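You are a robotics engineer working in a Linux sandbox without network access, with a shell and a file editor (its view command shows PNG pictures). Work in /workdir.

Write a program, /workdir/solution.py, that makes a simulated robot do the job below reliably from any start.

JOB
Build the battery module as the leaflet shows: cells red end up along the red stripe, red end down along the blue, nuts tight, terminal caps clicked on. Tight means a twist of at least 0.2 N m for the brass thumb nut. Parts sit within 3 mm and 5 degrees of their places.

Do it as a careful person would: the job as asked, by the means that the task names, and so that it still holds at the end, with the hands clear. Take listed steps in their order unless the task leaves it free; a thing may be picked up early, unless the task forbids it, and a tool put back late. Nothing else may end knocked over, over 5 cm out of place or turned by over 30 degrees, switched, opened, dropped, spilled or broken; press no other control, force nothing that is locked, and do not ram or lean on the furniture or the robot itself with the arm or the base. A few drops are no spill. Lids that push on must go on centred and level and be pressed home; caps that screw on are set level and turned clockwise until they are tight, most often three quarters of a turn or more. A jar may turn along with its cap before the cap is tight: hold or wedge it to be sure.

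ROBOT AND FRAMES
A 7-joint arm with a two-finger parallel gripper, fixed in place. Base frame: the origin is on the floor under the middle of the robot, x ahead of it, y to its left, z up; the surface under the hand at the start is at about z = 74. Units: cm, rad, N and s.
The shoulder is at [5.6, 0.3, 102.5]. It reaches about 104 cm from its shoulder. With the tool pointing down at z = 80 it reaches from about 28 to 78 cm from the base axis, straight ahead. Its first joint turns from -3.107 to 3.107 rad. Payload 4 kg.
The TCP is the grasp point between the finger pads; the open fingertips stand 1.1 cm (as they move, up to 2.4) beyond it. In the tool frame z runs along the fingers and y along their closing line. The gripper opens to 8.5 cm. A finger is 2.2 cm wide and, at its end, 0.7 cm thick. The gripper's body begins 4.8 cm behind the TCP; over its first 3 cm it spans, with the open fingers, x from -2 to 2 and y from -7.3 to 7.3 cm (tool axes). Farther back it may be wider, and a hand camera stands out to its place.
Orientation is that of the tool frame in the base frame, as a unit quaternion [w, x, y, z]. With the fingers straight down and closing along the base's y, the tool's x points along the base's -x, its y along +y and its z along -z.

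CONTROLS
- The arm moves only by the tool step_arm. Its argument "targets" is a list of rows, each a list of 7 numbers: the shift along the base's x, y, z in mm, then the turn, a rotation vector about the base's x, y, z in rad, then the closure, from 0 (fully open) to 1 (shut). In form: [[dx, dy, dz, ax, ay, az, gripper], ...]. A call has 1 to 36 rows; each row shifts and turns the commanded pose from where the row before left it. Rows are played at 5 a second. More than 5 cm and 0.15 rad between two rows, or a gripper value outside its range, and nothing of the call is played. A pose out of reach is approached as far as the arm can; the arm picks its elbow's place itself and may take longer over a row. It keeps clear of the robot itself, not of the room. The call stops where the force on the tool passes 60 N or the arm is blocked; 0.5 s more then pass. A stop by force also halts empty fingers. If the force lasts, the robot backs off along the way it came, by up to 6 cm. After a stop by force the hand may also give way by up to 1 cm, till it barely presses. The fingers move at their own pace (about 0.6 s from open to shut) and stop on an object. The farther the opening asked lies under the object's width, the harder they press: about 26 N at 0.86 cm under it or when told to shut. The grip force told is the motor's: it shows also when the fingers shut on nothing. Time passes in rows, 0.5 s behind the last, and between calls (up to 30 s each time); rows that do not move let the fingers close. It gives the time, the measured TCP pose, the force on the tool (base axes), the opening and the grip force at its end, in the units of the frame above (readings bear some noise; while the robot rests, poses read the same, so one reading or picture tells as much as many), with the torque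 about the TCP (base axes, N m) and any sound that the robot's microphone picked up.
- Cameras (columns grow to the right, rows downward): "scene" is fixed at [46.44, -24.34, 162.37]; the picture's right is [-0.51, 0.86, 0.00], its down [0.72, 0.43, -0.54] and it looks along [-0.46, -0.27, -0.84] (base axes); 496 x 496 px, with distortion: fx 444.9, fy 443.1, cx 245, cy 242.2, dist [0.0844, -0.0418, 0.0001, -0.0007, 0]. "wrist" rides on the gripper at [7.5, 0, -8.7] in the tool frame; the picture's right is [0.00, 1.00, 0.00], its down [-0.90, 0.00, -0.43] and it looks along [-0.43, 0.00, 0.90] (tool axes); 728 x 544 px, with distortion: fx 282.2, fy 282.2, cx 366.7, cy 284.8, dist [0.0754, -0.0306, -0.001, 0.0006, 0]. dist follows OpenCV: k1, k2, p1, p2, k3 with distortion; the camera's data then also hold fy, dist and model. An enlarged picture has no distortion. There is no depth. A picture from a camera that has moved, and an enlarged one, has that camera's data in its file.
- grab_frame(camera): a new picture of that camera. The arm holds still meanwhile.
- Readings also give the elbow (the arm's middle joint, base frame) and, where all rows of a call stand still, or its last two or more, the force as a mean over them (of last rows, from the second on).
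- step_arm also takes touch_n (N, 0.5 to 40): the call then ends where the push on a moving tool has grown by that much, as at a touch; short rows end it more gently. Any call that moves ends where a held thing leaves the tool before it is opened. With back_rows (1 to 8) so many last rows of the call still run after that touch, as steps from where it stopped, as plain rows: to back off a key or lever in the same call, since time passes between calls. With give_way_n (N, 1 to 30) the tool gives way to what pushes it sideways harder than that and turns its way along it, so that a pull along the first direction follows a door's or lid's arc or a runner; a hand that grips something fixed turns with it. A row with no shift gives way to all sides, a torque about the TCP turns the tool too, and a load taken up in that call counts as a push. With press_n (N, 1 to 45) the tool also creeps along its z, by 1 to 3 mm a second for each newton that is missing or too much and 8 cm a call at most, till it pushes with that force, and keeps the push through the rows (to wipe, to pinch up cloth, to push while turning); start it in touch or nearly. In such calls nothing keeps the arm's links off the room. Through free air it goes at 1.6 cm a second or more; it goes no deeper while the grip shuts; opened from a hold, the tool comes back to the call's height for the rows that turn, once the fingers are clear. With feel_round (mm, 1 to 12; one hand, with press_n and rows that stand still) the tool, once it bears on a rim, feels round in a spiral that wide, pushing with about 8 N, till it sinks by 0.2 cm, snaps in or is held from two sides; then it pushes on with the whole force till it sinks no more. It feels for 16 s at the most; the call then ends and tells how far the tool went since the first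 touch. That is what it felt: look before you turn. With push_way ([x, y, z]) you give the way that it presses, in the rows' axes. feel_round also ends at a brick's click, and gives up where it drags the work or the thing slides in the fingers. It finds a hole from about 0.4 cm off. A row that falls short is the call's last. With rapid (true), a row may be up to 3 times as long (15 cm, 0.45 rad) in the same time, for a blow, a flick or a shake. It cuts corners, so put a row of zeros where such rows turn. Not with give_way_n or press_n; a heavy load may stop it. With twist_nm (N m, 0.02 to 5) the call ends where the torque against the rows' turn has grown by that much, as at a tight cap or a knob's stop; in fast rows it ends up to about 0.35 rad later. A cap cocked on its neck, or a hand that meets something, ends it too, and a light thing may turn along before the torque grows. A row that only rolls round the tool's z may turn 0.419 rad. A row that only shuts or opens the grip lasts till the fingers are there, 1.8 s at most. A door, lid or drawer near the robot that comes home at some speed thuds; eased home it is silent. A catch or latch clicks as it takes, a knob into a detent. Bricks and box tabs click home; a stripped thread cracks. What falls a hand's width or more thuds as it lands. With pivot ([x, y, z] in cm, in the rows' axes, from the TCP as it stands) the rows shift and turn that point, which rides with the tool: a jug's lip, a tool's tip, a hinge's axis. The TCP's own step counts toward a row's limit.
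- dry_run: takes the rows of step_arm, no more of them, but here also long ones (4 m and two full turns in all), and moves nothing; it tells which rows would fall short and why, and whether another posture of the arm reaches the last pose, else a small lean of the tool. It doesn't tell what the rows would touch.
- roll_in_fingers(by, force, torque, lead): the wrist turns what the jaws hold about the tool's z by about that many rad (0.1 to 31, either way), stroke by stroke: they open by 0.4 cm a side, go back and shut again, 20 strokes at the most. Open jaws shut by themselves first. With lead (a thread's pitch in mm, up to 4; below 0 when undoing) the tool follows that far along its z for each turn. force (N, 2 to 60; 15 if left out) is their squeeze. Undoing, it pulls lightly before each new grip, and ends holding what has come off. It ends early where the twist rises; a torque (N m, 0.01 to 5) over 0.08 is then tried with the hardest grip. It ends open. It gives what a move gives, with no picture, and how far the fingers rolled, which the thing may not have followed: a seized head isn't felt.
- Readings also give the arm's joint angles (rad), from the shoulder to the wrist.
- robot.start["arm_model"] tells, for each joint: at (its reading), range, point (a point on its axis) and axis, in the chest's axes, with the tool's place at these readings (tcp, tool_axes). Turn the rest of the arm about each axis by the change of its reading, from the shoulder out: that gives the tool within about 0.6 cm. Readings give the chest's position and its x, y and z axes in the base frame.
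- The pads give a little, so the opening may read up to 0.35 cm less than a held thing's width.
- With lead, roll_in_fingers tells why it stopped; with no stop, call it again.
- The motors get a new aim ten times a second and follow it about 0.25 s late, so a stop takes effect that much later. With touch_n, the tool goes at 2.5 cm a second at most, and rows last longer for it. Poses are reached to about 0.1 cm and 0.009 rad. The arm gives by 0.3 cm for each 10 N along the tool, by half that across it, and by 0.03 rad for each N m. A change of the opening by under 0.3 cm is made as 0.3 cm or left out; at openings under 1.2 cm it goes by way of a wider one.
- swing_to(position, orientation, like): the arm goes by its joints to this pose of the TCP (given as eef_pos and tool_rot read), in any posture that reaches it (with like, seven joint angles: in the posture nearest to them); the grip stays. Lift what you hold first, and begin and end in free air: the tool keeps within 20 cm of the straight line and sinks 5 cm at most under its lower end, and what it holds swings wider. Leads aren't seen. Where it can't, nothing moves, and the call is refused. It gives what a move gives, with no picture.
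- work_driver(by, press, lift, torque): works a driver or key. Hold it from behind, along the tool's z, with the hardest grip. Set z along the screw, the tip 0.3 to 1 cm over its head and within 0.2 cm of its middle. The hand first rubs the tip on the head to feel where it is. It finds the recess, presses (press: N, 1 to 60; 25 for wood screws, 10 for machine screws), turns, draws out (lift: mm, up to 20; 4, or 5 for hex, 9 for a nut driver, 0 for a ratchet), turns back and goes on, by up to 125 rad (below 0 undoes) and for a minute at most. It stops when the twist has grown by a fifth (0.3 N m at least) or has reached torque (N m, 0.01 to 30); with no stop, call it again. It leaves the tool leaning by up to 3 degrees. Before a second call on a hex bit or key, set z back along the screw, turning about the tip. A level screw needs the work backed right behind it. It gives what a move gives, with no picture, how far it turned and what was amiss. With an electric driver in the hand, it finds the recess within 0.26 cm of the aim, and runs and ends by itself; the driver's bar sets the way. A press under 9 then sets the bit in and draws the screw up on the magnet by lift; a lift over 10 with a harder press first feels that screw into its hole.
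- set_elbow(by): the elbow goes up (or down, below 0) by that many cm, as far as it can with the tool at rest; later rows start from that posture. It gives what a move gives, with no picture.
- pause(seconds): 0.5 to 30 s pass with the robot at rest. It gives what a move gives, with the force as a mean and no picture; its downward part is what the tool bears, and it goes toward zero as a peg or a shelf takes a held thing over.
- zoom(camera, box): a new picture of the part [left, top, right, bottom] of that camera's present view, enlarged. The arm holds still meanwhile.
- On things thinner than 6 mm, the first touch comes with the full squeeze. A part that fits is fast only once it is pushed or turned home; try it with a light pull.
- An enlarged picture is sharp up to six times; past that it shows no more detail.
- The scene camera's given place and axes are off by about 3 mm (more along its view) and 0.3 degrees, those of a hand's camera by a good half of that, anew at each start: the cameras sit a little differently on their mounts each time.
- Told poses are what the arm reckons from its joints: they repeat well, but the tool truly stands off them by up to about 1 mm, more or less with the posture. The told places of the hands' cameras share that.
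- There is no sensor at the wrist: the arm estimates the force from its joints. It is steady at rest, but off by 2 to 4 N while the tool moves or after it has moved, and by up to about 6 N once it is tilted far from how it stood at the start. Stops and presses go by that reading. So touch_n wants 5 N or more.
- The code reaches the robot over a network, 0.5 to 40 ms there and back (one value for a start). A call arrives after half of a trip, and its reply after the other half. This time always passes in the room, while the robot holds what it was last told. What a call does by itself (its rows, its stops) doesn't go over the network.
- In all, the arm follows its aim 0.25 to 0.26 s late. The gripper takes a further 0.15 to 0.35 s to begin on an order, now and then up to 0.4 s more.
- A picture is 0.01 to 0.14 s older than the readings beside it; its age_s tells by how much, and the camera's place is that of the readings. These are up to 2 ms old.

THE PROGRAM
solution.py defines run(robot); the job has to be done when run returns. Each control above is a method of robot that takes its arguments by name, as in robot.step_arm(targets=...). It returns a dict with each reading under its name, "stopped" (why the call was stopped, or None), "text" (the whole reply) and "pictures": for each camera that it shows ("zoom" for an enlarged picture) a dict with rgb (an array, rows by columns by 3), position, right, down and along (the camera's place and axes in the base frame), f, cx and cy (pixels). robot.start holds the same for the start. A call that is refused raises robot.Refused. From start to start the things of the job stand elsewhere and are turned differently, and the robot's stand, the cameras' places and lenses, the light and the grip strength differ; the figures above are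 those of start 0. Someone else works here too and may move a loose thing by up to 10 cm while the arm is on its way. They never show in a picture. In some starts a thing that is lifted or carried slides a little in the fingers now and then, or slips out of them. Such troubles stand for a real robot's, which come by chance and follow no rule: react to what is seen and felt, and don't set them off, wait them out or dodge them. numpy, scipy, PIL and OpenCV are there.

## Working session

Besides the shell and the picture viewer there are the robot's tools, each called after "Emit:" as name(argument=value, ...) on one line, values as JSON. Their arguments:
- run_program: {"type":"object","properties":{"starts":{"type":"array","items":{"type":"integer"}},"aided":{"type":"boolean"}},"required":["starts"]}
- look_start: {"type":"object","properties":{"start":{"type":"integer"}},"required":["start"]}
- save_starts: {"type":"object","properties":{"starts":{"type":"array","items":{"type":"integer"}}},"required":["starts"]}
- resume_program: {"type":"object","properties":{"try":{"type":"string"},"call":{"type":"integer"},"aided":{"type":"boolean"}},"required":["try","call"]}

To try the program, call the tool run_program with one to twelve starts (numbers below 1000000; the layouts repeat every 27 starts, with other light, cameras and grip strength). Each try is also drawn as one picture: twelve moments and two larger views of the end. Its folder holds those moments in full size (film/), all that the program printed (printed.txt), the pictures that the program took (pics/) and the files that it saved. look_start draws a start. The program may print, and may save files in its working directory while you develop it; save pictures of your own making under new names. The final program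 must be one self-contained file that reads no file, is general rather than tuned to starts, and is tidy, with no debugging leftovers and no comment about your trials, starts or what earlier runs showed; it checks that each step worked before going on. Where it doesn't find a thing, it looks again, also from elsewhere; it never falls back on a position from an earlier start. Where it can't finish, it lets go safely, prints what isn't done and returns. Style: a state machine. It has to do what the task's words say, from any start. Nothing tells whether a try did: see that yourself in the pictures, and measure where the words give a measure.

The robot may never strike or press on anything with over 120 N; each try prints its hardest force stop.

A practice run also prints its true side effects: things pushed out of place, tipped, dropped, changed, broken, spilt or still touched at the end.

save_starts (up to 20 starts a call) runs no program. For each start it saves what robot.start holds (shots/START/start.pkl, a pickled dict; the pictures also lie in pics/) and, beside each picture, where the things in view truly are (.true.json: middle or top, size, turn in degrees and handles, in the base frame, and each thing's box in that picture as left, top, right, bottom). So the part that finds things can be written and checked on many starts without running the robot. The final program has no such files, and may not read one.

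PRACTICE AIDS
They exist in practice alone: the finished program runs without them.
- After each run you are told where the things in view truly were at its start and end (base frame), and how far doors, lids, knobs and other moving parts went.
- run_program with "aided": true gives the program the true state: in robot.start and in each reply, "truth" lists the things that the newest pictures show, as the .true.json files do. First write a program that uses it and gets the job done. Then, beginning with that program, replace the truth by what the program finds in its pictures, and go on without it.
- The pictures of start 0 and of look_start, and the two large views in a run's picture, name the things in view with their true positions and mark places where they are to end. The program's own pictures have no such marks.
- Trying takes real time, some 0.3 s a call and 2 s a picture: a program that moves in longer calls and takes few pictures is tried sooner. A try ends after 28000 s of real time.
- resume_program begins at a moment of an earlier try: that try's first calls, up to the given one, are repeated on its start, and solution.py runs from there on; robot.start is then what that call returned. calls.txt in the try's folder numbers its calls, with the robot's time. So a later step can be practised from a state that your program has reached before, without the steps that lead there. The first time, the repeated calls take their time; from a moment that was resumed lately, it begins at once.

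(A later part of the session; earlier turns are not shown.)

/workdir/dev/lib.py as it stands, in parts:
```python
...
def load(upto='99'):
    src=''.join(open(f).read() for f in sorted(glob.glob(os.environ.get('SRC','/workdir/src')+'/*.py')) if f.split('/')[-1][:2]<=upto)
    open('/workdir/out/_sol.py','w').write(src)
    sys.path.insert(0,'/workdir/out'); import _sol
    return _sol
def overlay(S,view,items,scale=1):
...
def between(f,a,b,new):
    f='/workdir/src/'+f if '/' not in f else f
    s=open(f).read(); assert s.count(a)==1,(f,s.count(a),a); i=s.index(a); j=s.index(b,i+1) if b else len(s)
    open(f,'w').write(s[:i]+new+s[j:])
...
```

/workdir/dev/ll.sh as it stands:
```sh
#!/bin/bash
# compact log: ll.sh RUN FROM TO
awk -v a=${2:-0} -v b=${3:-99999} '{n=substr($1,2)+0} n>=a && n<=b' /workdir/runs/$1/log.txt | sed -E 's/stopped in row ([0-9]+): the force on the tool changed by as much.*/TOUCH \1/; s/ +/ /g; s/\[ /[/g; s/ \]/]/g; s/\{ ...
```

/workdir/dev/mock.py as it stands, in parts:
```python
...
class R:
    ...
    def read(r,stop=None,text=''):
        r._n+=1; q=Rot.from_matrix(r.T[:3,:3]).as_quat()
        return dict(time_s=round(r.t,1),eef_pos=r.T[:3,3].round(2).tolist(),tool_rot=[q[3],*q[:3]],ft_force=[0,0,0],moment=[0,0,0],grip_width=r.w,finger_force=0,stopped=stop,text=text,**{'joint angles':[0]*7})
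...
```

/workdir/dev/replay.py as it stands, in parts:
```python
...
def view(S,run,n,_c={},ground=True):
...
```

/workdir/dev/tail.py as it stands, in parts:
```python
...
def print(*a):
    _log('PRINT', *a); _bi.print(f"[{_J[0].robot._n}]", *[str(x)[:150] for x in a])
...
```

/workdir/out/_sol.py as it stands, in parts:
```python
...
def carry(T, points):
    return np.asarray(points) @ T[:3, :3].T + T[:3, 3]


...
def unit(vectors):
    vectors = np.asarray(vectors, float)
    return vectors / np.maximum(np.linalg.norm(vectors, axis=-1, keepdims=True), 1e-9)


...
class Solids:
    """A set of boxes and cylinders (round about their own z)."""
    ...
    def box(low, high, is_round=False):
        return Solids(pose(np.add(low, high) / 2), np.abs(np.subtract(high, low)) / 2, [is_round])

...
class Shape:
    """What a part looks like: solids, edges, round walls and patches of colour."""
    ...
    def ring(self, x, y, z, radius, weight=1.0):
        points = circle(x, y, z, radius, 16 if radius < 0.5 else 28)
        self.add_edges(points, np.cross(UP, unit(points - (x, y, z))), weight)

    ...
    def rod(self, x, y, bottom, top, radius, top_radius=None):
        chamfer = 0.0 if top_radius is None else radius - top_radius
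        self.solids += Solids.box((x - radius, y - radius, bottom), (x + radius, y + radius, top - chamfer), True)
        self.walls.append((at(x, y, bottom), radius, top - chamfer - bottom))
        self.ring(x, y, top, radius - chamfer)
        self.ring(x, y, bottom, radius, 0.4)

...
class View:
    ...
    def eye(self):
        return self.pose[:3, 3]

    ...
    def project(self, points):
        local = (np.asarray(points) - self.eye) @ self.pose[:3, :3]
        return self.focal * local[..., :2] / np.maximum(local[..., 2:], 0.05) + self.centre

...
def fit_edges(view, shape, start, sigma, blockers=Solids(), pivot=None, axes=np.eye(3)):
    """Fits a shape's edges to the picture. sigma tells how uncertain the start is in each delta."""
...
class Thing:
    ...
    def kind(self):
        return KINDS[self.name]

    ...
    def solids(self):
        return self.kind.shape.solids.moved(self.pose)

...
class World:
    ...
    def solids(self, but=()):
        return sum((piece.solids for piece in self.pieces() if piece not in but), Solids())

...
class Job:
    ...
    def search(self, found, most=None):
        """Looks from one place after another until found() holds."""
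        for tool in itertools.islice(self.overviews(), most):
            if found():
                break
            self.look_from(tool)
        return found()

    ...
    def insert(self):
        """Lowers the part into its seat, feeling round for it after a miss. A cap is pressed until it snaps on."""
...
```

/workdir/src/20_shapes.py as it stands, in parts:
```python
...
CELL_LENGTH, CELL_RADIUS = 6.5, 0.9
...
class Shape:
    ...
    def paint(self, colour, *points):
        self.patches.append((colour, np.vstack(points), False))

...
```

```bash
cd /workdir && W=190 dev/ll.sh 023_start84 205 238 | grep -vE "update" | cut -c1-190; echo; W=190 dev/ll.sh 023_start82 224 240 | grep -E "fit|STATE|touch" | cut -c1-170;  echo; W=190 dev/ll.sh 023_start92 250 266 | grep -E "fit|STATE|touch" | cut -c1-170
```

```text
[205 338s] 10r [-0.004 -0.013 -4.508] T9 p [71.33, -32.76, 81.95] F [-1.2, 0.7, 1.2] w 3.21 j37 -0.2 0.5 
[206 341s] fit 206 cell sup 0.86 sh 0.79 d [0.013 0.064 -0.] r [-0. 0. 0.] at [71.66 -32.755 74.4]
[207 341s] 2r [0. 0. 0.] p [71.33, -32.75, 81.97] F [-0.9, 0.6, 1.5] w 1.81 j37 -0.2 0.5 
[208 342s] 5r [0. 0. 7.2] p [71.29, -32.77, 89.15] F [-1.2, -0.1, 0.1] w 1.81 j37 -0.2 0.5 
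[208 344s] STATE bring cell 4 on the red side
[209 344s] 11r [-18.962 -12.61 3.217] p [52.34, -45.41, 92.45] F [-0.6, 0.2, 0.6] w 1.81 j37 -0.4 1.5 
[210 347s] fit 210 cell sup 0.91 sh 1.00 d [-0.005 -0.011 -0.031] r [-0.006 0.01 0.] at [52.649 -45.193 84.912]
[210 347s] fit 210 cell sup 0.89 sh 1.00 d [-0.032 -0.012 0.027] r [-0.006 0.012 -0.] at [52.634 -45.204 84.853]
[210 347s] STATE align cell 4 on the red side
[211 347s] 1r [0.159 -0.147 0.04] p [52.47, -45.55, 92.32] F [-1.5, 0.4, 0.1] w 1.81 j37 -0.4 1.5 
[212 348s] 14r [0.012 -0.002 -6.694] T9 p [52.47, -45.57, 85.65] F [-0.9, 0.6, -0.6] w 1.81 j37 -0.4 1.5 
[213 352s] fit 213 cell sup 0.80 sh 1.00 d [-0.007 0.028 0.003] r [0. 0.036 -0.] at [52.844 -45.23 78.109]
[213 352s] fit 213 cell sup 0.74 sh 1.00 d [-0.036 0.027 0.021] r [0.002 -0. -0.] at [52.659 -45.38 78.088]
[213 352s] fit 213 module sup 0.79 sh 0.46 d [0.014 -0.026 0.029] r [0. -0. 0.001] at [48.483 -46.461 74.029]
[214 352s] 1r [0.042 0.042 0.043] p [52.5, -45.57, 85.8] F [-0.9, 1.4, 0.4] w 1.81 j37 -0.4 1.5 
[215 353s] fit 215 cell sup 0.78 sh 1.00 d [0.018 -0.009 -0.008] r [-0.011 0.024 0.] at [52.82 -45.342 78.256]
[215 353s] fit 215 cell sup 0.73 sh 1.00 d [0.05 -0.009 -0.052] r [-0.011 0.038 0.] at [52.906 -45.27 78.302]
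[215 353s] fit 215 module sup 0.79 sh 0.46 d [0.011 -0.011 0.032] r [0. -0. 0.001] at [48.48 -46.446 74.032]
[216 353s] 1r [-0.082 0.188 -0.032] p [52.39, -45.4, 85.76] F [-1.2, 0.5, 0.7] w 1.81 j37 -0.4 1.5 
[216 354s] STATE insert cell 4 on the red side
[217 354s] 15r [0.024 0.024 -2.963] T10 p [52.52, -45.33, 85.11] F [-0.8, -0.9, 1.9] w 1.81 j37 -0.4 1.5 TOUCH 8
[218 356s] 1r [-0.084 -0.023 0.625] p [52.36, -45.37, 85.71] F [-0.2, 0.1, -0.3] w 1.81 j37 -0.4 1.5 
[218 356s] STATE align cell 4 on the red side
[219 356s] 1r [0.171 -0.141 0.012] p [52.51, -45.51, 85.64] F [-0.8, 0.6, 0.0] w 1.81 j37 -0.4 1.5 
[220 357s] 1r [0.029 0.004 0.047] T9 p [52.6, -45.44, 85.77] F [-1.1, 0.5, 0.7] w 1.81 j37 -0.4 1.5 
[221 358s] fit 221 cell sup 0.66 sh 1.00 d [0.023 0.006 -0.041] r [0.003 0.009 -0.] at [52.799 -45.216 78.26]
[221 358s] fit 221 cell sup 0.51 sh 0.99 d [-0.347 -0.043 -0.372] r [-0.035 0.288 0.] at [53.83 -44.536 78.834]
[221 358s] fit 221 module sup 0.79 sh 0.47 d [0.01 -0.022 0.039] r [0.001 -0. 0.002] at [48.479 -46.457 74.039]
[222 358s] 1r [-0.013 -0.007 -0.033] p [52.52, -45.51, 85.74] F [-0.3, 0.9, 0.4] w 1.81 j37 -0.3 1.5 
[223 359s] fit 223 cell sup 0.63 sh 1.00 d [0.027 0.007 0.007] r [-0.003 0.016 -0.] at [52.778 -45.272 78.222]
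[223 359s] fit 223 cell sup 0.47 sh 0.99 d [-0.314 -0.03 -0.495] r [-0.027 0.245 0.] at [53.576 -44.706 78.899]
[223 359s] fit 223 module sup 0.80 sh 0.48 d [0.018 -0.018 0.022] r [0. -0. 0.001] at [48.488 -46.453 74.022]
[224 359s] 1r [-0.109 0.155 -0.025] p [52.51, -45.37, 85.69] F [-1.0, -0.2, -0.3] w 1.81 j37 -0.3 1.4 
[225 360s] 1r [-0.041 0.008 0.003] p [52.43, -45.3, 85.67] F [-1.2, -0.7, 0.1] w 1.81 j37 -0.3 1.4 
[225 360s] STATE insert cell 4 on the red side
[226 360s] 16r [-0. -0.026 -3.027] T13 p [52.51, -45.36, 85.11] F [-0.6, 0.5, 1.3] w 1.81 j37 -0.3 1.4 TOUCH 10
[227 363s] 1r [0. 0. 0.] {'press_n': 10, 'feel_round': 3, 'push_way': [0, 0, -1]} p [52.53, -45.35, 84.97] F [-1.7, 2.1, 8.8] w 1.83 j37 -0.3 1.4 19, -0.328, 0.883, 0.183, 1.271, 1.431]
[228 380s] 1r [-0.101 -0.005 0.726] p [52.48, -45.27, 85.15] F [-0.2, -0.2, 0.4] w 1.83 j37 -0.3 1.5 
[229 381s] 1r [-0.051 -0.085 0.546] p [52.39, -45.31, 85.61] F [-0.9, -0.6, -0.4] w 1.83 j37 -0.3 1.4 
[229 382s] STATE align cell 4 on the red side
[230 382s] 1r [0.153 -0.171 0.043] p [52.53, -45.48, 85.73] F [-1.1, -0.2, -0.9] w 1.83 j37 -0.3 1.4 
[231 382s] 1r [0.016 -0.012 -0.017] T9 p [52.6, -45.52, 85.63] F [-0.3, 0.0, -0.1] w 1.83 j37 -0.3 1.4 
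[232 383s] fit 232 cell sup 0.66 sh 0.94 d [0.035 0.029 -0.146] r [-0.014 -0.019 -0.] at [52.751 -45.464 78.254]
[232 383s] fit 232 cell sup 0.46 sh 0.99 d [-0.335 -0.04 -0.561] r [-0.035 0.149 0.] at [53.24 -45.113 78.735]
[232 383s] fit 232 module sup 0.78 sh 0.48 d [0.008 -0.041 0.018] r [0. 0. 0.002] at [48.477 -46.475 74.018]
[233 383s] 1r [-0.197 0.093 -0.156] p [52.43, -45.43, 85.59] F [-0.5, -1.0, -1.0] w 1.83 j37 -0.3 1.5 
[234 384s] 1r [-0.032 0.01 -0.025] p [52.45, -45.41, 85.55] F [-0.3, -1.0, -0.9] w 1.83 j37 -0.3 1.5 
[235 385s] 1r [-0.042 -0. -0.005] p [52.39, -45.42, 85.55] F [1.3, -0.8, -1.1] w 1.83 j37 -0.3 1.5 
[235 385s] STATE insert cell 4 on the red side
[236 385s] 16r [-0.013 0.006 -3.135] T16 p [52.36, -45.48, 84.99] F [0.4, 0.0, 1.9] w 1.83 j37 -0.3 1.5 TOUCH 10
[237 388s] 1r [0. 0. 0.] {'press_n': 10, 'feel_round': 3, 'push_way': [0, 0, -1]} p [52.25, -45.48, 84.85] F [-0.5, -1.4, 7.6] w 1.83 j37 -0.3 1.5 , -0.326, 0.866, 0.164, 1.29, 1.454]
[238 405s] 1r [0.115 0.069 0.69] p [52.39, -45.37, 84.95] F [0.9, -3.4, -0.5] w 1.83 j37 -0.3 1.5 

[224 413s] fit 224 cell sup 0.87 sh 0.79 d [-0.016 -0.052 -0.] r [0. -0. 0.] at [60.914 21.402 74.4]
[226 416s] STATE bring cell 3 on the red side
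[228 419s] fit 228 cell sup 0.89 sh 1.00 d [0.001 0.006 0.015] r [-0.011 0.004 0.] at [61.232 -5.712 84.745]
[228 419s] fit 228 cell sup 0.89 sh 1.00 d [0.014 0.004 -0.002] r [-0.012 0.003 -0.] at [61.231 -5.72 84.762]
[228 419s] STATE align cell 3 on the red side
[231 424s] fit 231 cell sup 0.69 sh 1.00 d [-0.013 -0.031 -0.052] r [-0. -0.005 0.] at [61.129 -5.686 78.157]
[231 424s] fit 231 cell sup 0.84 sh 1.00 d [-0.002 -0.037 -0.042] r [0.004 0.058 -0.] at [61.183 -6.06 78.156]
[231 424s] fit 231 module sup 0.77 sh 0.49 d [-0.017 -0.015 0.031] r [-0.001 0.002 -0.001] at [62.983 -4.307 74.031]
[233 425s] fit 233 cell sup 0.80 sh 1.00 d [-0.001 0.025 0.019] r [-0.001 -0.004 0.] at [61.115 -5.653 78.131]
[233 425s] fit 233 cell sup 0.65 sh 1.00 d [0.302 0.008 -0.292] r [0.012 0.045 -0.] at [61.244 -6.231 78.449]
[233 425s] fit 233 module sup 0.76 sh 0.48 d [-0.017 -0.004 0.005] r [-0.001 0.001 -0.001] at [62.983 -4.295 74.005]
[234 426s] STATE insert cell 3 on the red side
[236 429s] STATE align cell 3 on the red side
[239 430s] fit 239 cell sup 0.83 sh 1.00 d [-0.006 -0.013 0.019] r [-0. -0.018 0.] at [61.05 -5.566 78.103]
[239 430s] fit 239 cell sup 0.81 sh 1.00 d [-0.137 -0.007 0.146] r [-0.007 -0.049 -0.] at [60.986 -5.257 77.982]
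[239 430s] fit 239 module sup 0.78 sh 0.49 d [-0.024 -0.014 0.011] r [-0.001 0.001 -0.001] at [62.977 -4.305 74.011]

[250 532s] STATE bring cell 2 on the red side
[252 536s] fit 252 cell sup 0.87 sh 1.00 d [-0.005 0.003 0.002] r [0.007 0.002 0.] at [44.014 -50.806 84.758]
[252 536s] fit 252 cell sup 0.85 sh 1.00 d [-0.064 0.001 0.077] r [0.007 0.007 -0.] at [44.039 -50.786 84.683]
[252 536s] STATE align cell 2 on the red side
[255 541s] fit 255 cell sup 0.61 sh 0.99 d [0.002 0.032 -0.047] r [-0.004 -0.003 -0.] at [43.91 -50.692 78.205]
[255 541s] fit 255 cell sup 0.82 sh 0.99 d [0.005 0.032 -0.037] r [-0.001 0.052 0.] at [43.671 -50.905 78.203]
[255 541s] fit 255 module sup 0.75 sh 0.45 d [-0.004 0.048 0.047] r [0.001 0.002 0.001] at [44.121 -53.012 74.047]
[257 542s] fit 257 cell sup 0.78 sh 0.99 d [-0.001 0.001 0.027] r [0. -0.002 -0.] at [44. -50.634 78.247]
[257 542s] fit 257 cell sup 0.55 sh 1.00 d [0.36 -0.019 -0.337] r [0.015 0.063 -0.] at [43.492 -51.181 78.622]
[257 542s] fit 257 module sup 0.74 sh 0.43 d [-0.033 0.018 0.027] r [0.001 0.001 0.003] at [44.092 -53.042 74.027]
[259 543s] fit 259 cell sup 0.77 sh 0.96 d [0.015 -0.076 0.004] r [0. 0.003 -0.] at [43.824 -50.653 78.173]
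[259 543s] fit 259 cell sup 0.63 sh 0.95 d [0.098 -0.079 -0.098] r [-0.003 -0.058 -0.] at [44.025 -50.475 78.284]
[259 543s] fit 259 module sup 0.74 sh 0.42 d [0.013 0.005 0.041] r [0.001 0.001 0.003] at [44.138 -53.055 74.041]
[260 544s] STATE insert cell 2 on the red side
[262 547s] STATE align cell 2 on the red side
[265 548s] fit 265 cell sup 0.82 sh 1.00 d [-0.008 0.066 -0.011] r [-0.001 -0.011 0.] at [43.902 -50.611 78.204]
[265 548s] fit 265 cell sup 0.50 sh 0.95 d [0.723 0.012 -0.795] r [0.024 0.096 -0.] at [42.978 -51.621 79.023]
[265 548s] fit 265 module sup 0.71 sh 0.43 d [-0.029 0.023 0.042] r [0. 0.001 0.003] at [44.096 -53.037 74.042]
```

```bash
cd /workdir && cat > dev/t_cell.py <<'EOF'
import sys; sys.path.insert(0,'/workdir/dev')
from lib import *; import replay as R
S=load(); ims=[]
for a in sys.argv[1:]:
    r,n=a.split(':'); run='/workdir/runs/'+r
    v,w,s=R.view(S,run,int(n),ground=False); T=w.held.pose
    c=v.project(S.carry(T,(0,0,1.2))).astype(int)
    raw=v.rgb.astype(np.uint8); im=overlay(S,v,[('',w.held.kind.shape,T)])
    f=lambda im: cv2.resize(np.pad(im,((150,150),(150,150),(0,0)))[c[1]+30:c[1]+270,c[0]+30:c[0]+270],(480,480),interpolation=cv2.INTER_CUBIC)
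    ims.append(np.vstack([f(raw),f(im)]))
cv2.imwrite('/workdir/out/m.png',np.hstack(ims)[...,::-1])
EOF
python dev/t_cell.py 023_start84:213 023_start82:231 023_start92:255
```

```text
(no output)
```

View /workdir/out/m.png

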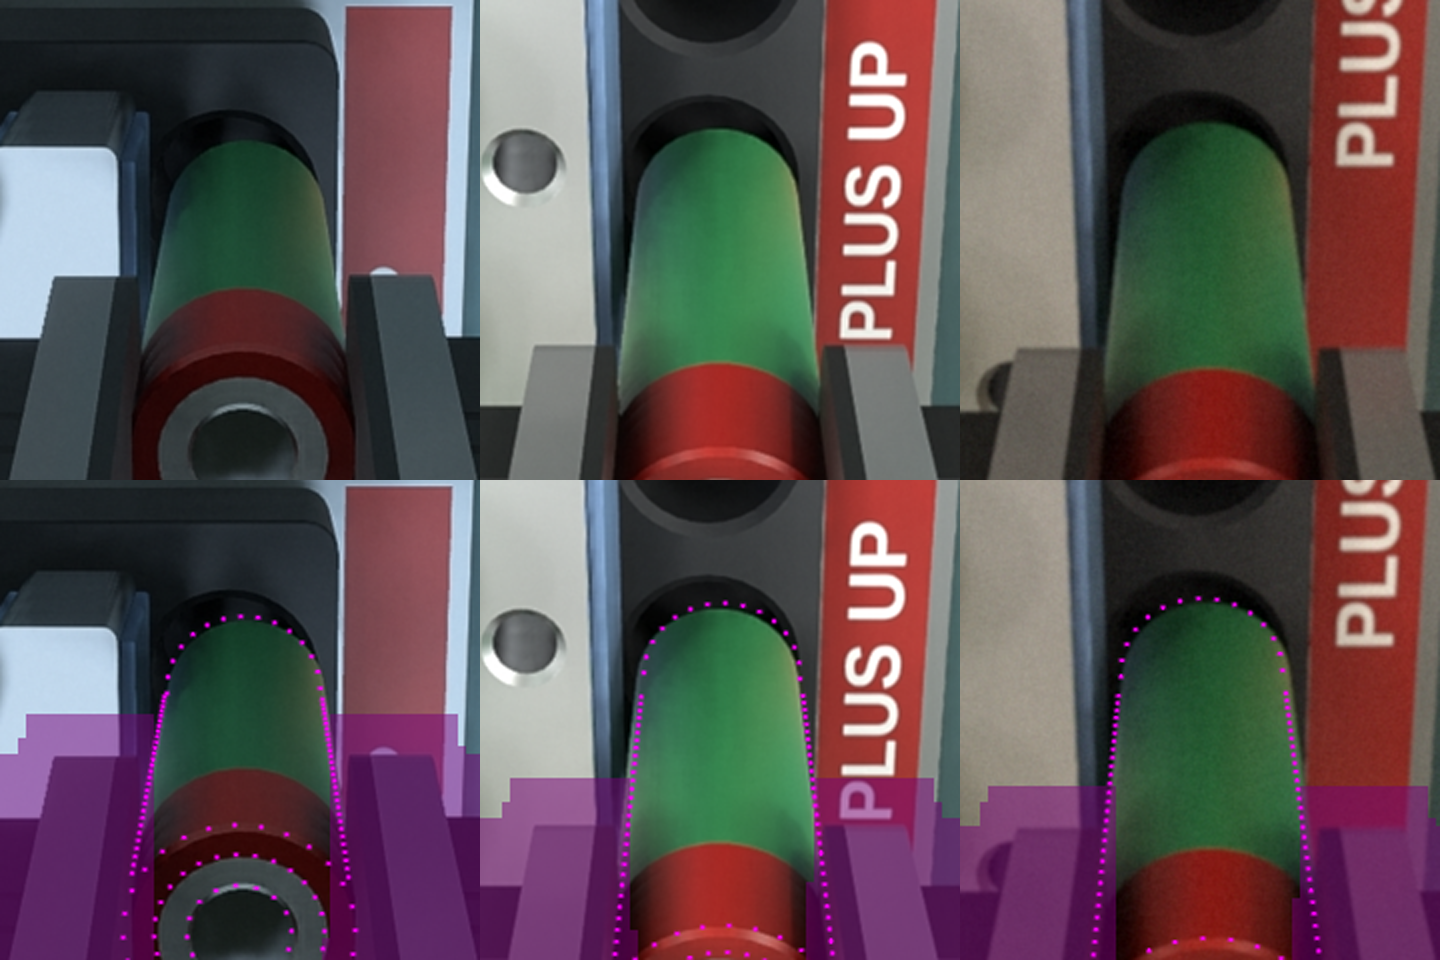

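```bash
cd /workdir && python dev/t_cell.py 023_start84:215 023_start84:221 023_start82:233 023_start92:257
```

```text
(no output)
```

View /workdir/out/m.png

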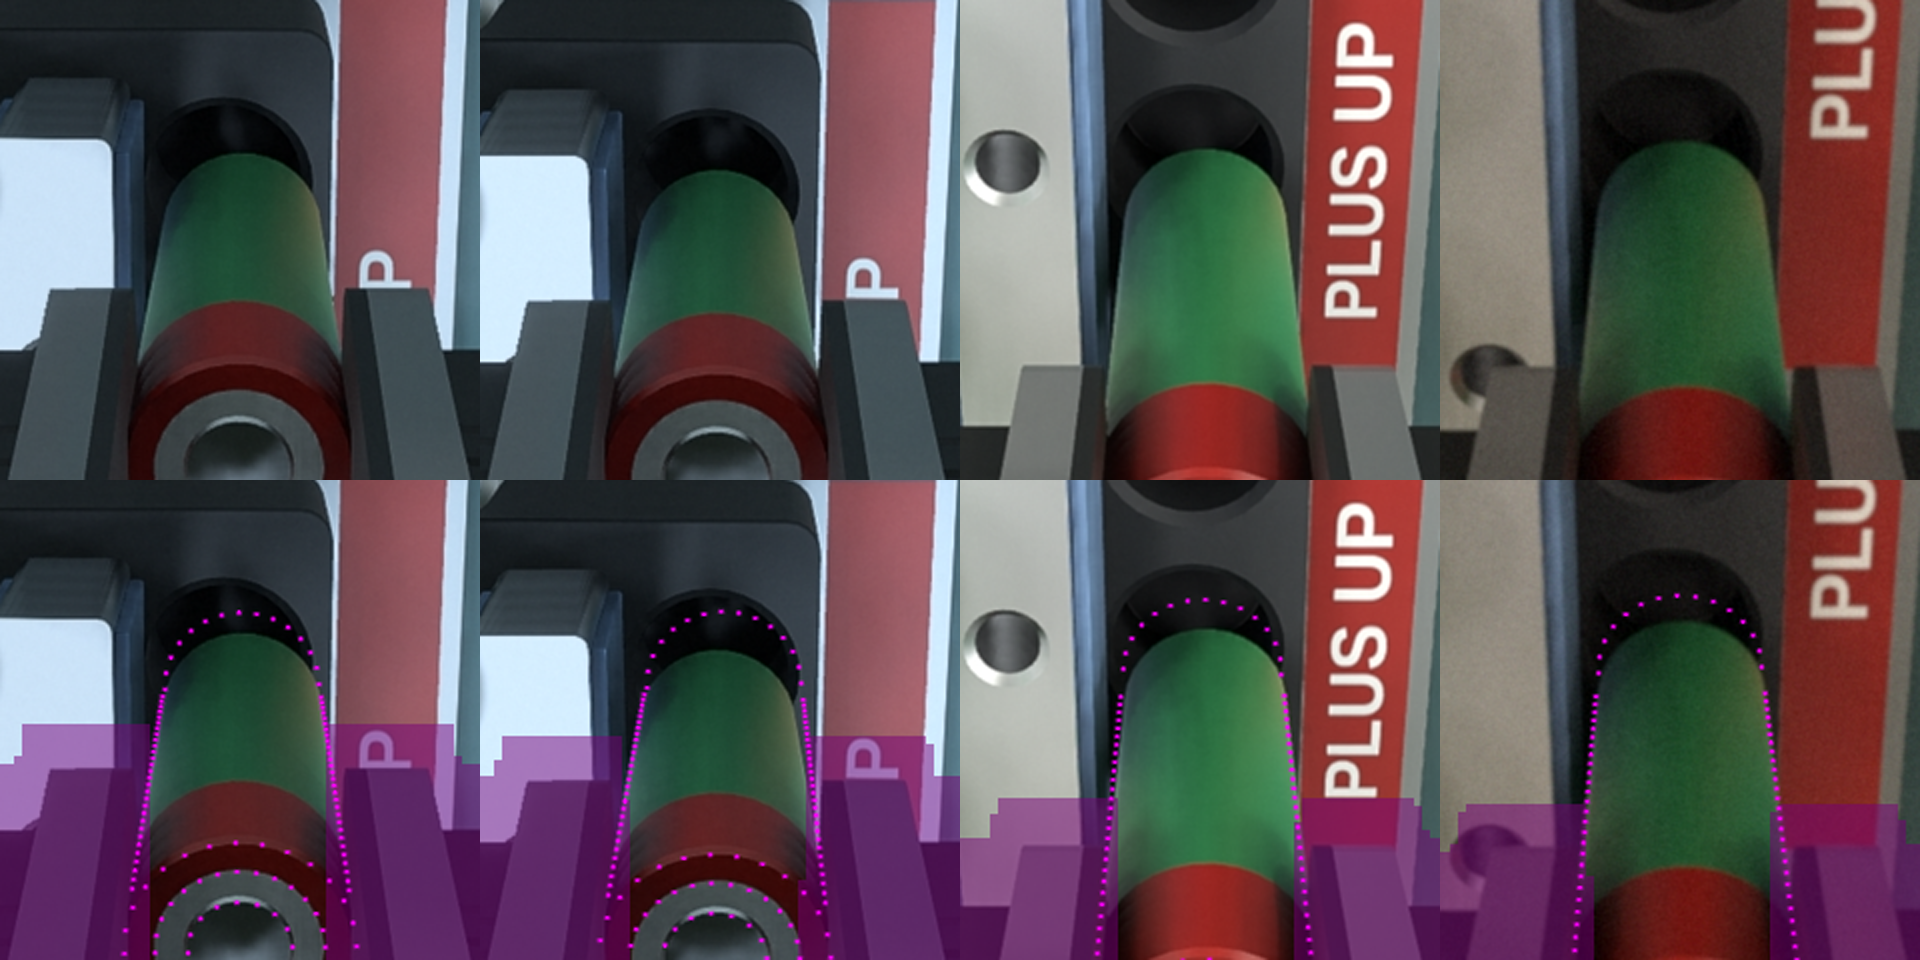

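```bash
cd /workdir && cat > dev/t_cellr.py <<'EOF'
import sys,re; sys.path.insert(0,'/workdir/dev')
from lib import *; import replay as R
S=load(); np.set_printoptions(precision=3,suppress=True,linewidth=200)
cases=[]
for f in sorted(glob.glob('/workdir/runs/023_start*/log.txt')):
    L=open(f).read().split('\n'); side=None; first=False
    for l in L:
        m=re.search(r'STATE (\w+) (.*)',l)
        if m:
            if m.group(1)=='bring': first=True
            side=m.group(2) if m.group(1)=='align' and m.group(2).startswith('cell') else None
        m=re.search(r'fit (\d+) cell',l)
        if m and side and first: cases.append((f[:-8],int(m.group(1)),'red' in side)); first=False
def shape(r,rb,band=None,wb=1.0):
    s=S.Shape(); s.rod(0,0,0,6.5,r); s.edges=np.zeros((0,7)); s.ring(0,0,6.5,rb); s.ring(0,0,0,rb,wb)
    s.ring(0,0,6.5,.66); s.ring(0,0,6.5,.405,.5); s.ring(0,0,0,.736)
    s.solids=S.Solids.box((-.9,-.9,0),(.9,.9,6.5),True)
    if band: s.ring(0,0,band,r)
    return s
V=[]
for run,n,red in cases:
    v,w,s=R.view(S,run,n,ground=False); V.append((run[-2:],n,red,v,w,s))
def test(sh,red):
    out=[]
    for run,n,rd,v,w,s in V:
        if rd!=red: continue
        tool=s['tool']; T=w.held.pose; ahead=S.unit(np.cross(tool[:3,1],-S.UP)); axes=np.column_stack([ahead,tool[:3,1],np.cross(ahead,tool[:3,1])])
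        piv=S.carry(T,(0,0,5.8 if red else .7)); bl=w.solids(but=[w.held])
        f=S.fit_edges(v,sh,T,np.array([.012,.04,.3,.01,.02,.004]),bl,pivot=piv,axes=axes)
        g=S.fit_edges(v,sh,T,np.array([.3,.05,.4,.04,.12,.004]),bl,pivot=piv,axes=axes)
        if g.support>max(.42,f.support)+.08: f=g
        low=(0,0,0 if red else 6.5)
        out.append((f.support,*((S.carry(f.pose,low)-S.carry(T,low))@axes)))
    return np.array(out)
if __name__=='__main__':
  print(len(V))
  for r,rb in ((.9,.9),(.91,.88),(.92,.92),(.92,.88),(.92,.85),(.93,.88),(.94,.88)):
    for red in (True,False):
        o=test(shape(r,rb),red); print(r,rb,red,'sup %.3f'%o[:,0].mean(),'d',np.median(o[:,1:],0),'sd',o[:,1:].std(0),'big',(abs(o[:,1])>.15).sum(),flush=True)
EOF
python dev/t_cellr.py
```

```text
98
0.9 0.9 True sup 0.764 d [-0.021  0.017 -0.022] sd [0.088 0.04  0.061] big 4
0.9 0.9 False sup 0.763 d [-0.003  0.024 -0.029] sd [0.064 0.043 0.049] big 4
0.91 0.88 True sup 0.847 d [ 0.01   0.019 -0.036] sd [0.029 0.032 0.043] big 0
0.91 0.88 False sup 0.862 d [ 0.019  0.021 -0.048] sd [0.054 0.035 0.051] big 2
0.92 0.92 True sup 0.778 d [-0.052  0.018 -0.003] sd [0.028 0.031 0.047] big 0
0.92 0.92 False sup 0.788 d [-0.04   0.022 -0.019] sd [0.056 0.035 0.061] big 4
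0.92 0.88 True sup 0.828 d [ 0.006  0.019 -0.028] sd [0.026 0.031 0.036] big 0
0.92 0.88 False sup 0.837 d [ 0.012  0.019 -0.038] sd [0.054 0.034 0.054] big 2
0.92 0.85 True sup 0.760 d [-0.03   0.018 -0.073] sd [0.045 0.031 0.037] big 1
0.92 0.85 False sup 0.796 d [-0.043  0.019 -0.07 ] sd [0.061 0.035 0.05 ] big 3
0.93 0.88 True sup 0.822 d [-0.     0.02  -0.021] sd [0.026 0.029 0.036] big 0
0.93 0.88 False sup 0.824 d [ 0.004  0.018 -0.025] sd [0.054 0.034 0.056] big 2
0.94 0.88 True sup 0.814 d [-0.007  0.017 -0.017] sd [0.026 0.029 0.036] big 0
0.94 0.88 False sup 0.813 d [-0.002  0.021 -0.019] sd [0.074 0.035 0.064] big 3
```

```bash
cd /workdir && cat > /tmp/t2.py <<'EOF'
import sys; sys.path.insert(0,'/workdir/dev')
from t_cellr import *
for r,rb,band in ((.905,.88,None),(.91,.89,None),(.91,.87,None),(.915,.88,None),(.91,.88,5.45),(.91,.88,5.5),(.91,.88,5.55),(.91,.88,5.6)):
    for red in (True,False):
        o=test(shape(r,rb,band),red); print(r,rb,band,red,'sup %.3f'%o[:,0].mean(),'d',np.median(o[:,1:],0),'sd',o[:,1:].std(0),'big',(abs(o[:,1])>.15).sum(),flush=True)
EOF
python /tmp/t2.py
```

```text
0.905 0.88 None True sup 0.840 d [ 0.012  0.019 -0.038] sd [0.028 0.035 0.038] big 0
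0.905 0.88 None False sup 0.863 d [ 0.022  0.021 -0.05 ] sd [0.055 0.037 0.053] big 2
0.91 0.89 None True sup 0.836 d [-0.006  0.019 -0.02 ] sd [0.029 0.033 0.05 ] big 0
0.91 0.89 None False sup 0.846 d [ 0.007  0.022 -0.035] sd [0.057 0.036 0.057] big 2
0.91 0.87 None True sup 0.837 d [ 0.025  0.019 -0.052] sd [0.026 0.032 0.034] big 0
0.91 0.87 None False sup 0.856 d [ 0.033  0.022 -0.061] sd [0.051 0.035 0.043] big 2
0.915 0.88 None True sup 0.839 d [ 0.008  0.019 -0.033] sd [0.027 0.031 0.04 ] big 0
0.915 0.88 None False sup 0.850 d [ 0.016  0.022 -0.043] sd [0.054 0.034 0.053] big 2
0.91 0.88 5.45 True sup 0.803 d [ 0.01   0.019 -0.038] sd [0.028 0.033 0.044] big 0
0.91 0.88 5.45 False sup 0.802 d [ 0.025  0.022 -0.048] sd [0.053 0.035 0.05 ] big 2
0.91 0.88 5.5 True sup 0.796 d [ 0.01   0.019 -0.037] sd [0.029 0.033 0.043] big 0
0.91 0.88 5.5 False sup 0.806 d [ 0.024  0.021 -0.049] sd [0.053 0.035 0.051] big 2
0.91 0.88 5.55 True sup 0.797 d [ 0.009  0.019 -0.036] sd [0.029 0.033 0.043] big 0
0.91 0.88 5.55 False sup 0.807 d [ 0.02   0.021 -0.048] sd [0.053 0.035 0.051] big 2
0.91 0.88 5.6 True sup 0.803 d [ 0.009  0.019 -0.036] sd [0.029 0.033 0.043] big 0
0.91 0.88 5.6 False sup 0.805 d [ 0.019  0.021 -0.048] sd [0.054 0.036 0.051] big 2
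```

```bash
cd /workdir && cat > /tmp/e4.py <<'EOF'
import sys; sys.path.insert(0,'/workdir/dev')
from lib import *
between('20_shapes.py',"    shape.rod(0, 0, 0, CELL_LENGTH, CELL_RADIUS)\n","    shape.paint('green'","""    shape.solids += Solids.box((-CELL_RADIUS, -CELL_RADIUS, 0), (CELL_RADIUS, CELL_RADIUS, CELL_LENGTH), True)
    shape.walls.append((np.eye(4), CELL_RADIUS + 0.01, CELL_LENGTH))
    for z, radius, weight in ((0, 0.88, 1.0), (0, 0.736, 1.0),
                              (CELL_LENGTH, 0.88, 1.0), (CELL_LENGTH, 0.66, 1.0), (CELL_LENGTH, 0.405, 0.5)):
        shape.ring(0, 0, z, radius, weight)
""")
EOF
python /tmp/e4.py; cat dev/t_start.py | head -40; time python dev/t_start.py | tail -8 | cut -c1-400
```

```text
"""detection on the start wrist pictures"""
import sys; sys.path.insert(0,'/workdir/dev')
from colstat import *
trace(S)
from multiprocessing import Pool
def one(s):
    v=views(s)[1]; W=S.World(); W.update(v); tr=truth(s); out=[]; n=0; used=set()
    for name,full,T,t in tr:
        th=S.Thing(name,T); uv=v.project(np.vstack(th.solids.hulls()))
        vis=v.lookup(v.clear,uv).mean()>.95 and v.sharpness(th.middle)>4.5
        c=[b for b in W.all(name) if S.distance(b.middle[:2],th.middle[:2])<1.3 and (b.pose[2,2]*T[2,2]>.9)]
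        used|={id(b) for b in c}; n+=vis
        if vis and not c: out.append(f'miss {name}{th.middle[:2].round()}')
    out+=[f'FALSE {b.name}{b.middle[:2].round()}' for b in W.things if id(b) not in used and b.name not in('leaflet','rack','tray','nut')]
    l=W.one('leaflet')
    if l and (S.reach_of(l.pose[:3,3])<62 or l.pose[:2,1]@S.unit(l.pose[:2,3]-S.SHOULDER[:2])<.6): out.append(f'LEAFLET {S.reach_of(l.pose[:3,3]):.0f} {l.pose[:2,1]@S.unit(l.pose[:2,3]-S.SHOULDER[:2]):.2f}')
    if len(sys.argv)>1: cv2.imwrite(f'/workdir/out/st{s}.png',overlay(S,v,[(t.name+('v' if t.pose[2,2]<0 else ''),t.kind.shape,t.pose) for t in W.things])[...,::-1])
    return s,n,out,l and (round(S.reach_of(l.pose[:3,3])),round(l.pose[:2,1]@S.unit(l.pose[:2,3]-S.SHOULDER[:2]),2))
ss=[int(x) for x in sys.argv[1:]] or sorted(int(x.split('/')[-1]) for x in glob.glob('/workdir/shots/*'))
R=Pool(2).map(one,ss)
for s,n,out,l in R:
    if out: print(s,n,'; '.join(out).replace('. ',' ').replace('.]',']'))
print('visible',sum(r[1] for r in R),'miss',sum(o.startswith('miss') for r in R for o in r[2]),'false',sum(o.startswith('FALSE') for r in R for o in r[2]))
print(sorted({r[3] for r in R if r[3]})[::3])
147 2 FALSE cell[69 33]; FALSE cell[48 21]; FALSE bar[74 -3]; FALSE black cap[75 -1]
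148 0 FALSE cell[ 63 -34]; FALSE cell[ 62 -32]; FALSE bar[ 82 -54]; FALSE red cap[ 58 -42]
162 2 FALSE bar[ 64 -85]; FALSE bar[ 77 -71]
163 6 FALSE cell[66 11]
164 5 FALSE cell[ 28 -41]
165 6 miss bar[ 28 -44]; FALSE cooler[ 28 -44]; FALSE bar[ 70 -77]
visible 431 miss 7 false 122
[(74, np.float64(1.0)), (77, np.float64(1.0)), (81, np.float64(1.0)), (82, np.float64(1.0)), (83, np.float64(0.99)), (84, np.float64(1.0)), (86, np.float64(0.98)), (88, np.float64(0.96)), (89, np.float64(0.95)), (100, np.float64(0.93))]
real	4m38.519s
user	9m7.645s
sys	0m1.611s
```

```bash
cd /workdir
cat dev/build.py; (python dev/mock.py 0 2>&1 | tail -4) & (sleep 3; python dev/mock.py 7 2>&1 | tail -4); wait; python dev/build.py; grep -n "^DROPS\|^RESUME\|^SEED" solution.py; rm -rf out/src_027; cp -r src out/src_027
```

```text
"""build.py [final] | [resume SNAPFILE]"""
import glob,sys,re,os
src=''.join(open(f).read() for f in sorted(glob.glob('/workdir/src/*.py')))
if sys.argv[1:2]!=['final']:
    job=src[src.index('class Job'):]
    states=sorted(set(re.findall(r'return self\.(\w+)\b(?![(.\[])',job)+re.findall(r'(?:else|=) self\.(\w+)\b(?![(.\[])',job))&set(re.findall(r'\n    def (\w+)\(self\)',job))-set(re.findall(r'@property\n    def (\w+)',job)))
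    res=repr(open(sys.argv[2],'rb').read()) if sys.argv[1:2]==['resume'] else None
    src+=f'\n\nSTATES = {states}\nRESUME = {res}\nDROPS = {os.environ.get("DROPS", "{}")}\nSEED = {os.environ.get("SEED", 0)}\n'+open('/workdir/dev/tail.py').read()
compile(src,'s','exec'); open('/workdir/solution.py','w').write(src); print(len(src.split('\n')),'lines')
[407] The module is built.
0 calls 407 sim 488 cpu 52
[385] The module is built.
7 calls 385 sim 462 cpu 51
2978 lines
2858:RESUME = None
2859:DROPS = {}
2860:SEED = 0
```

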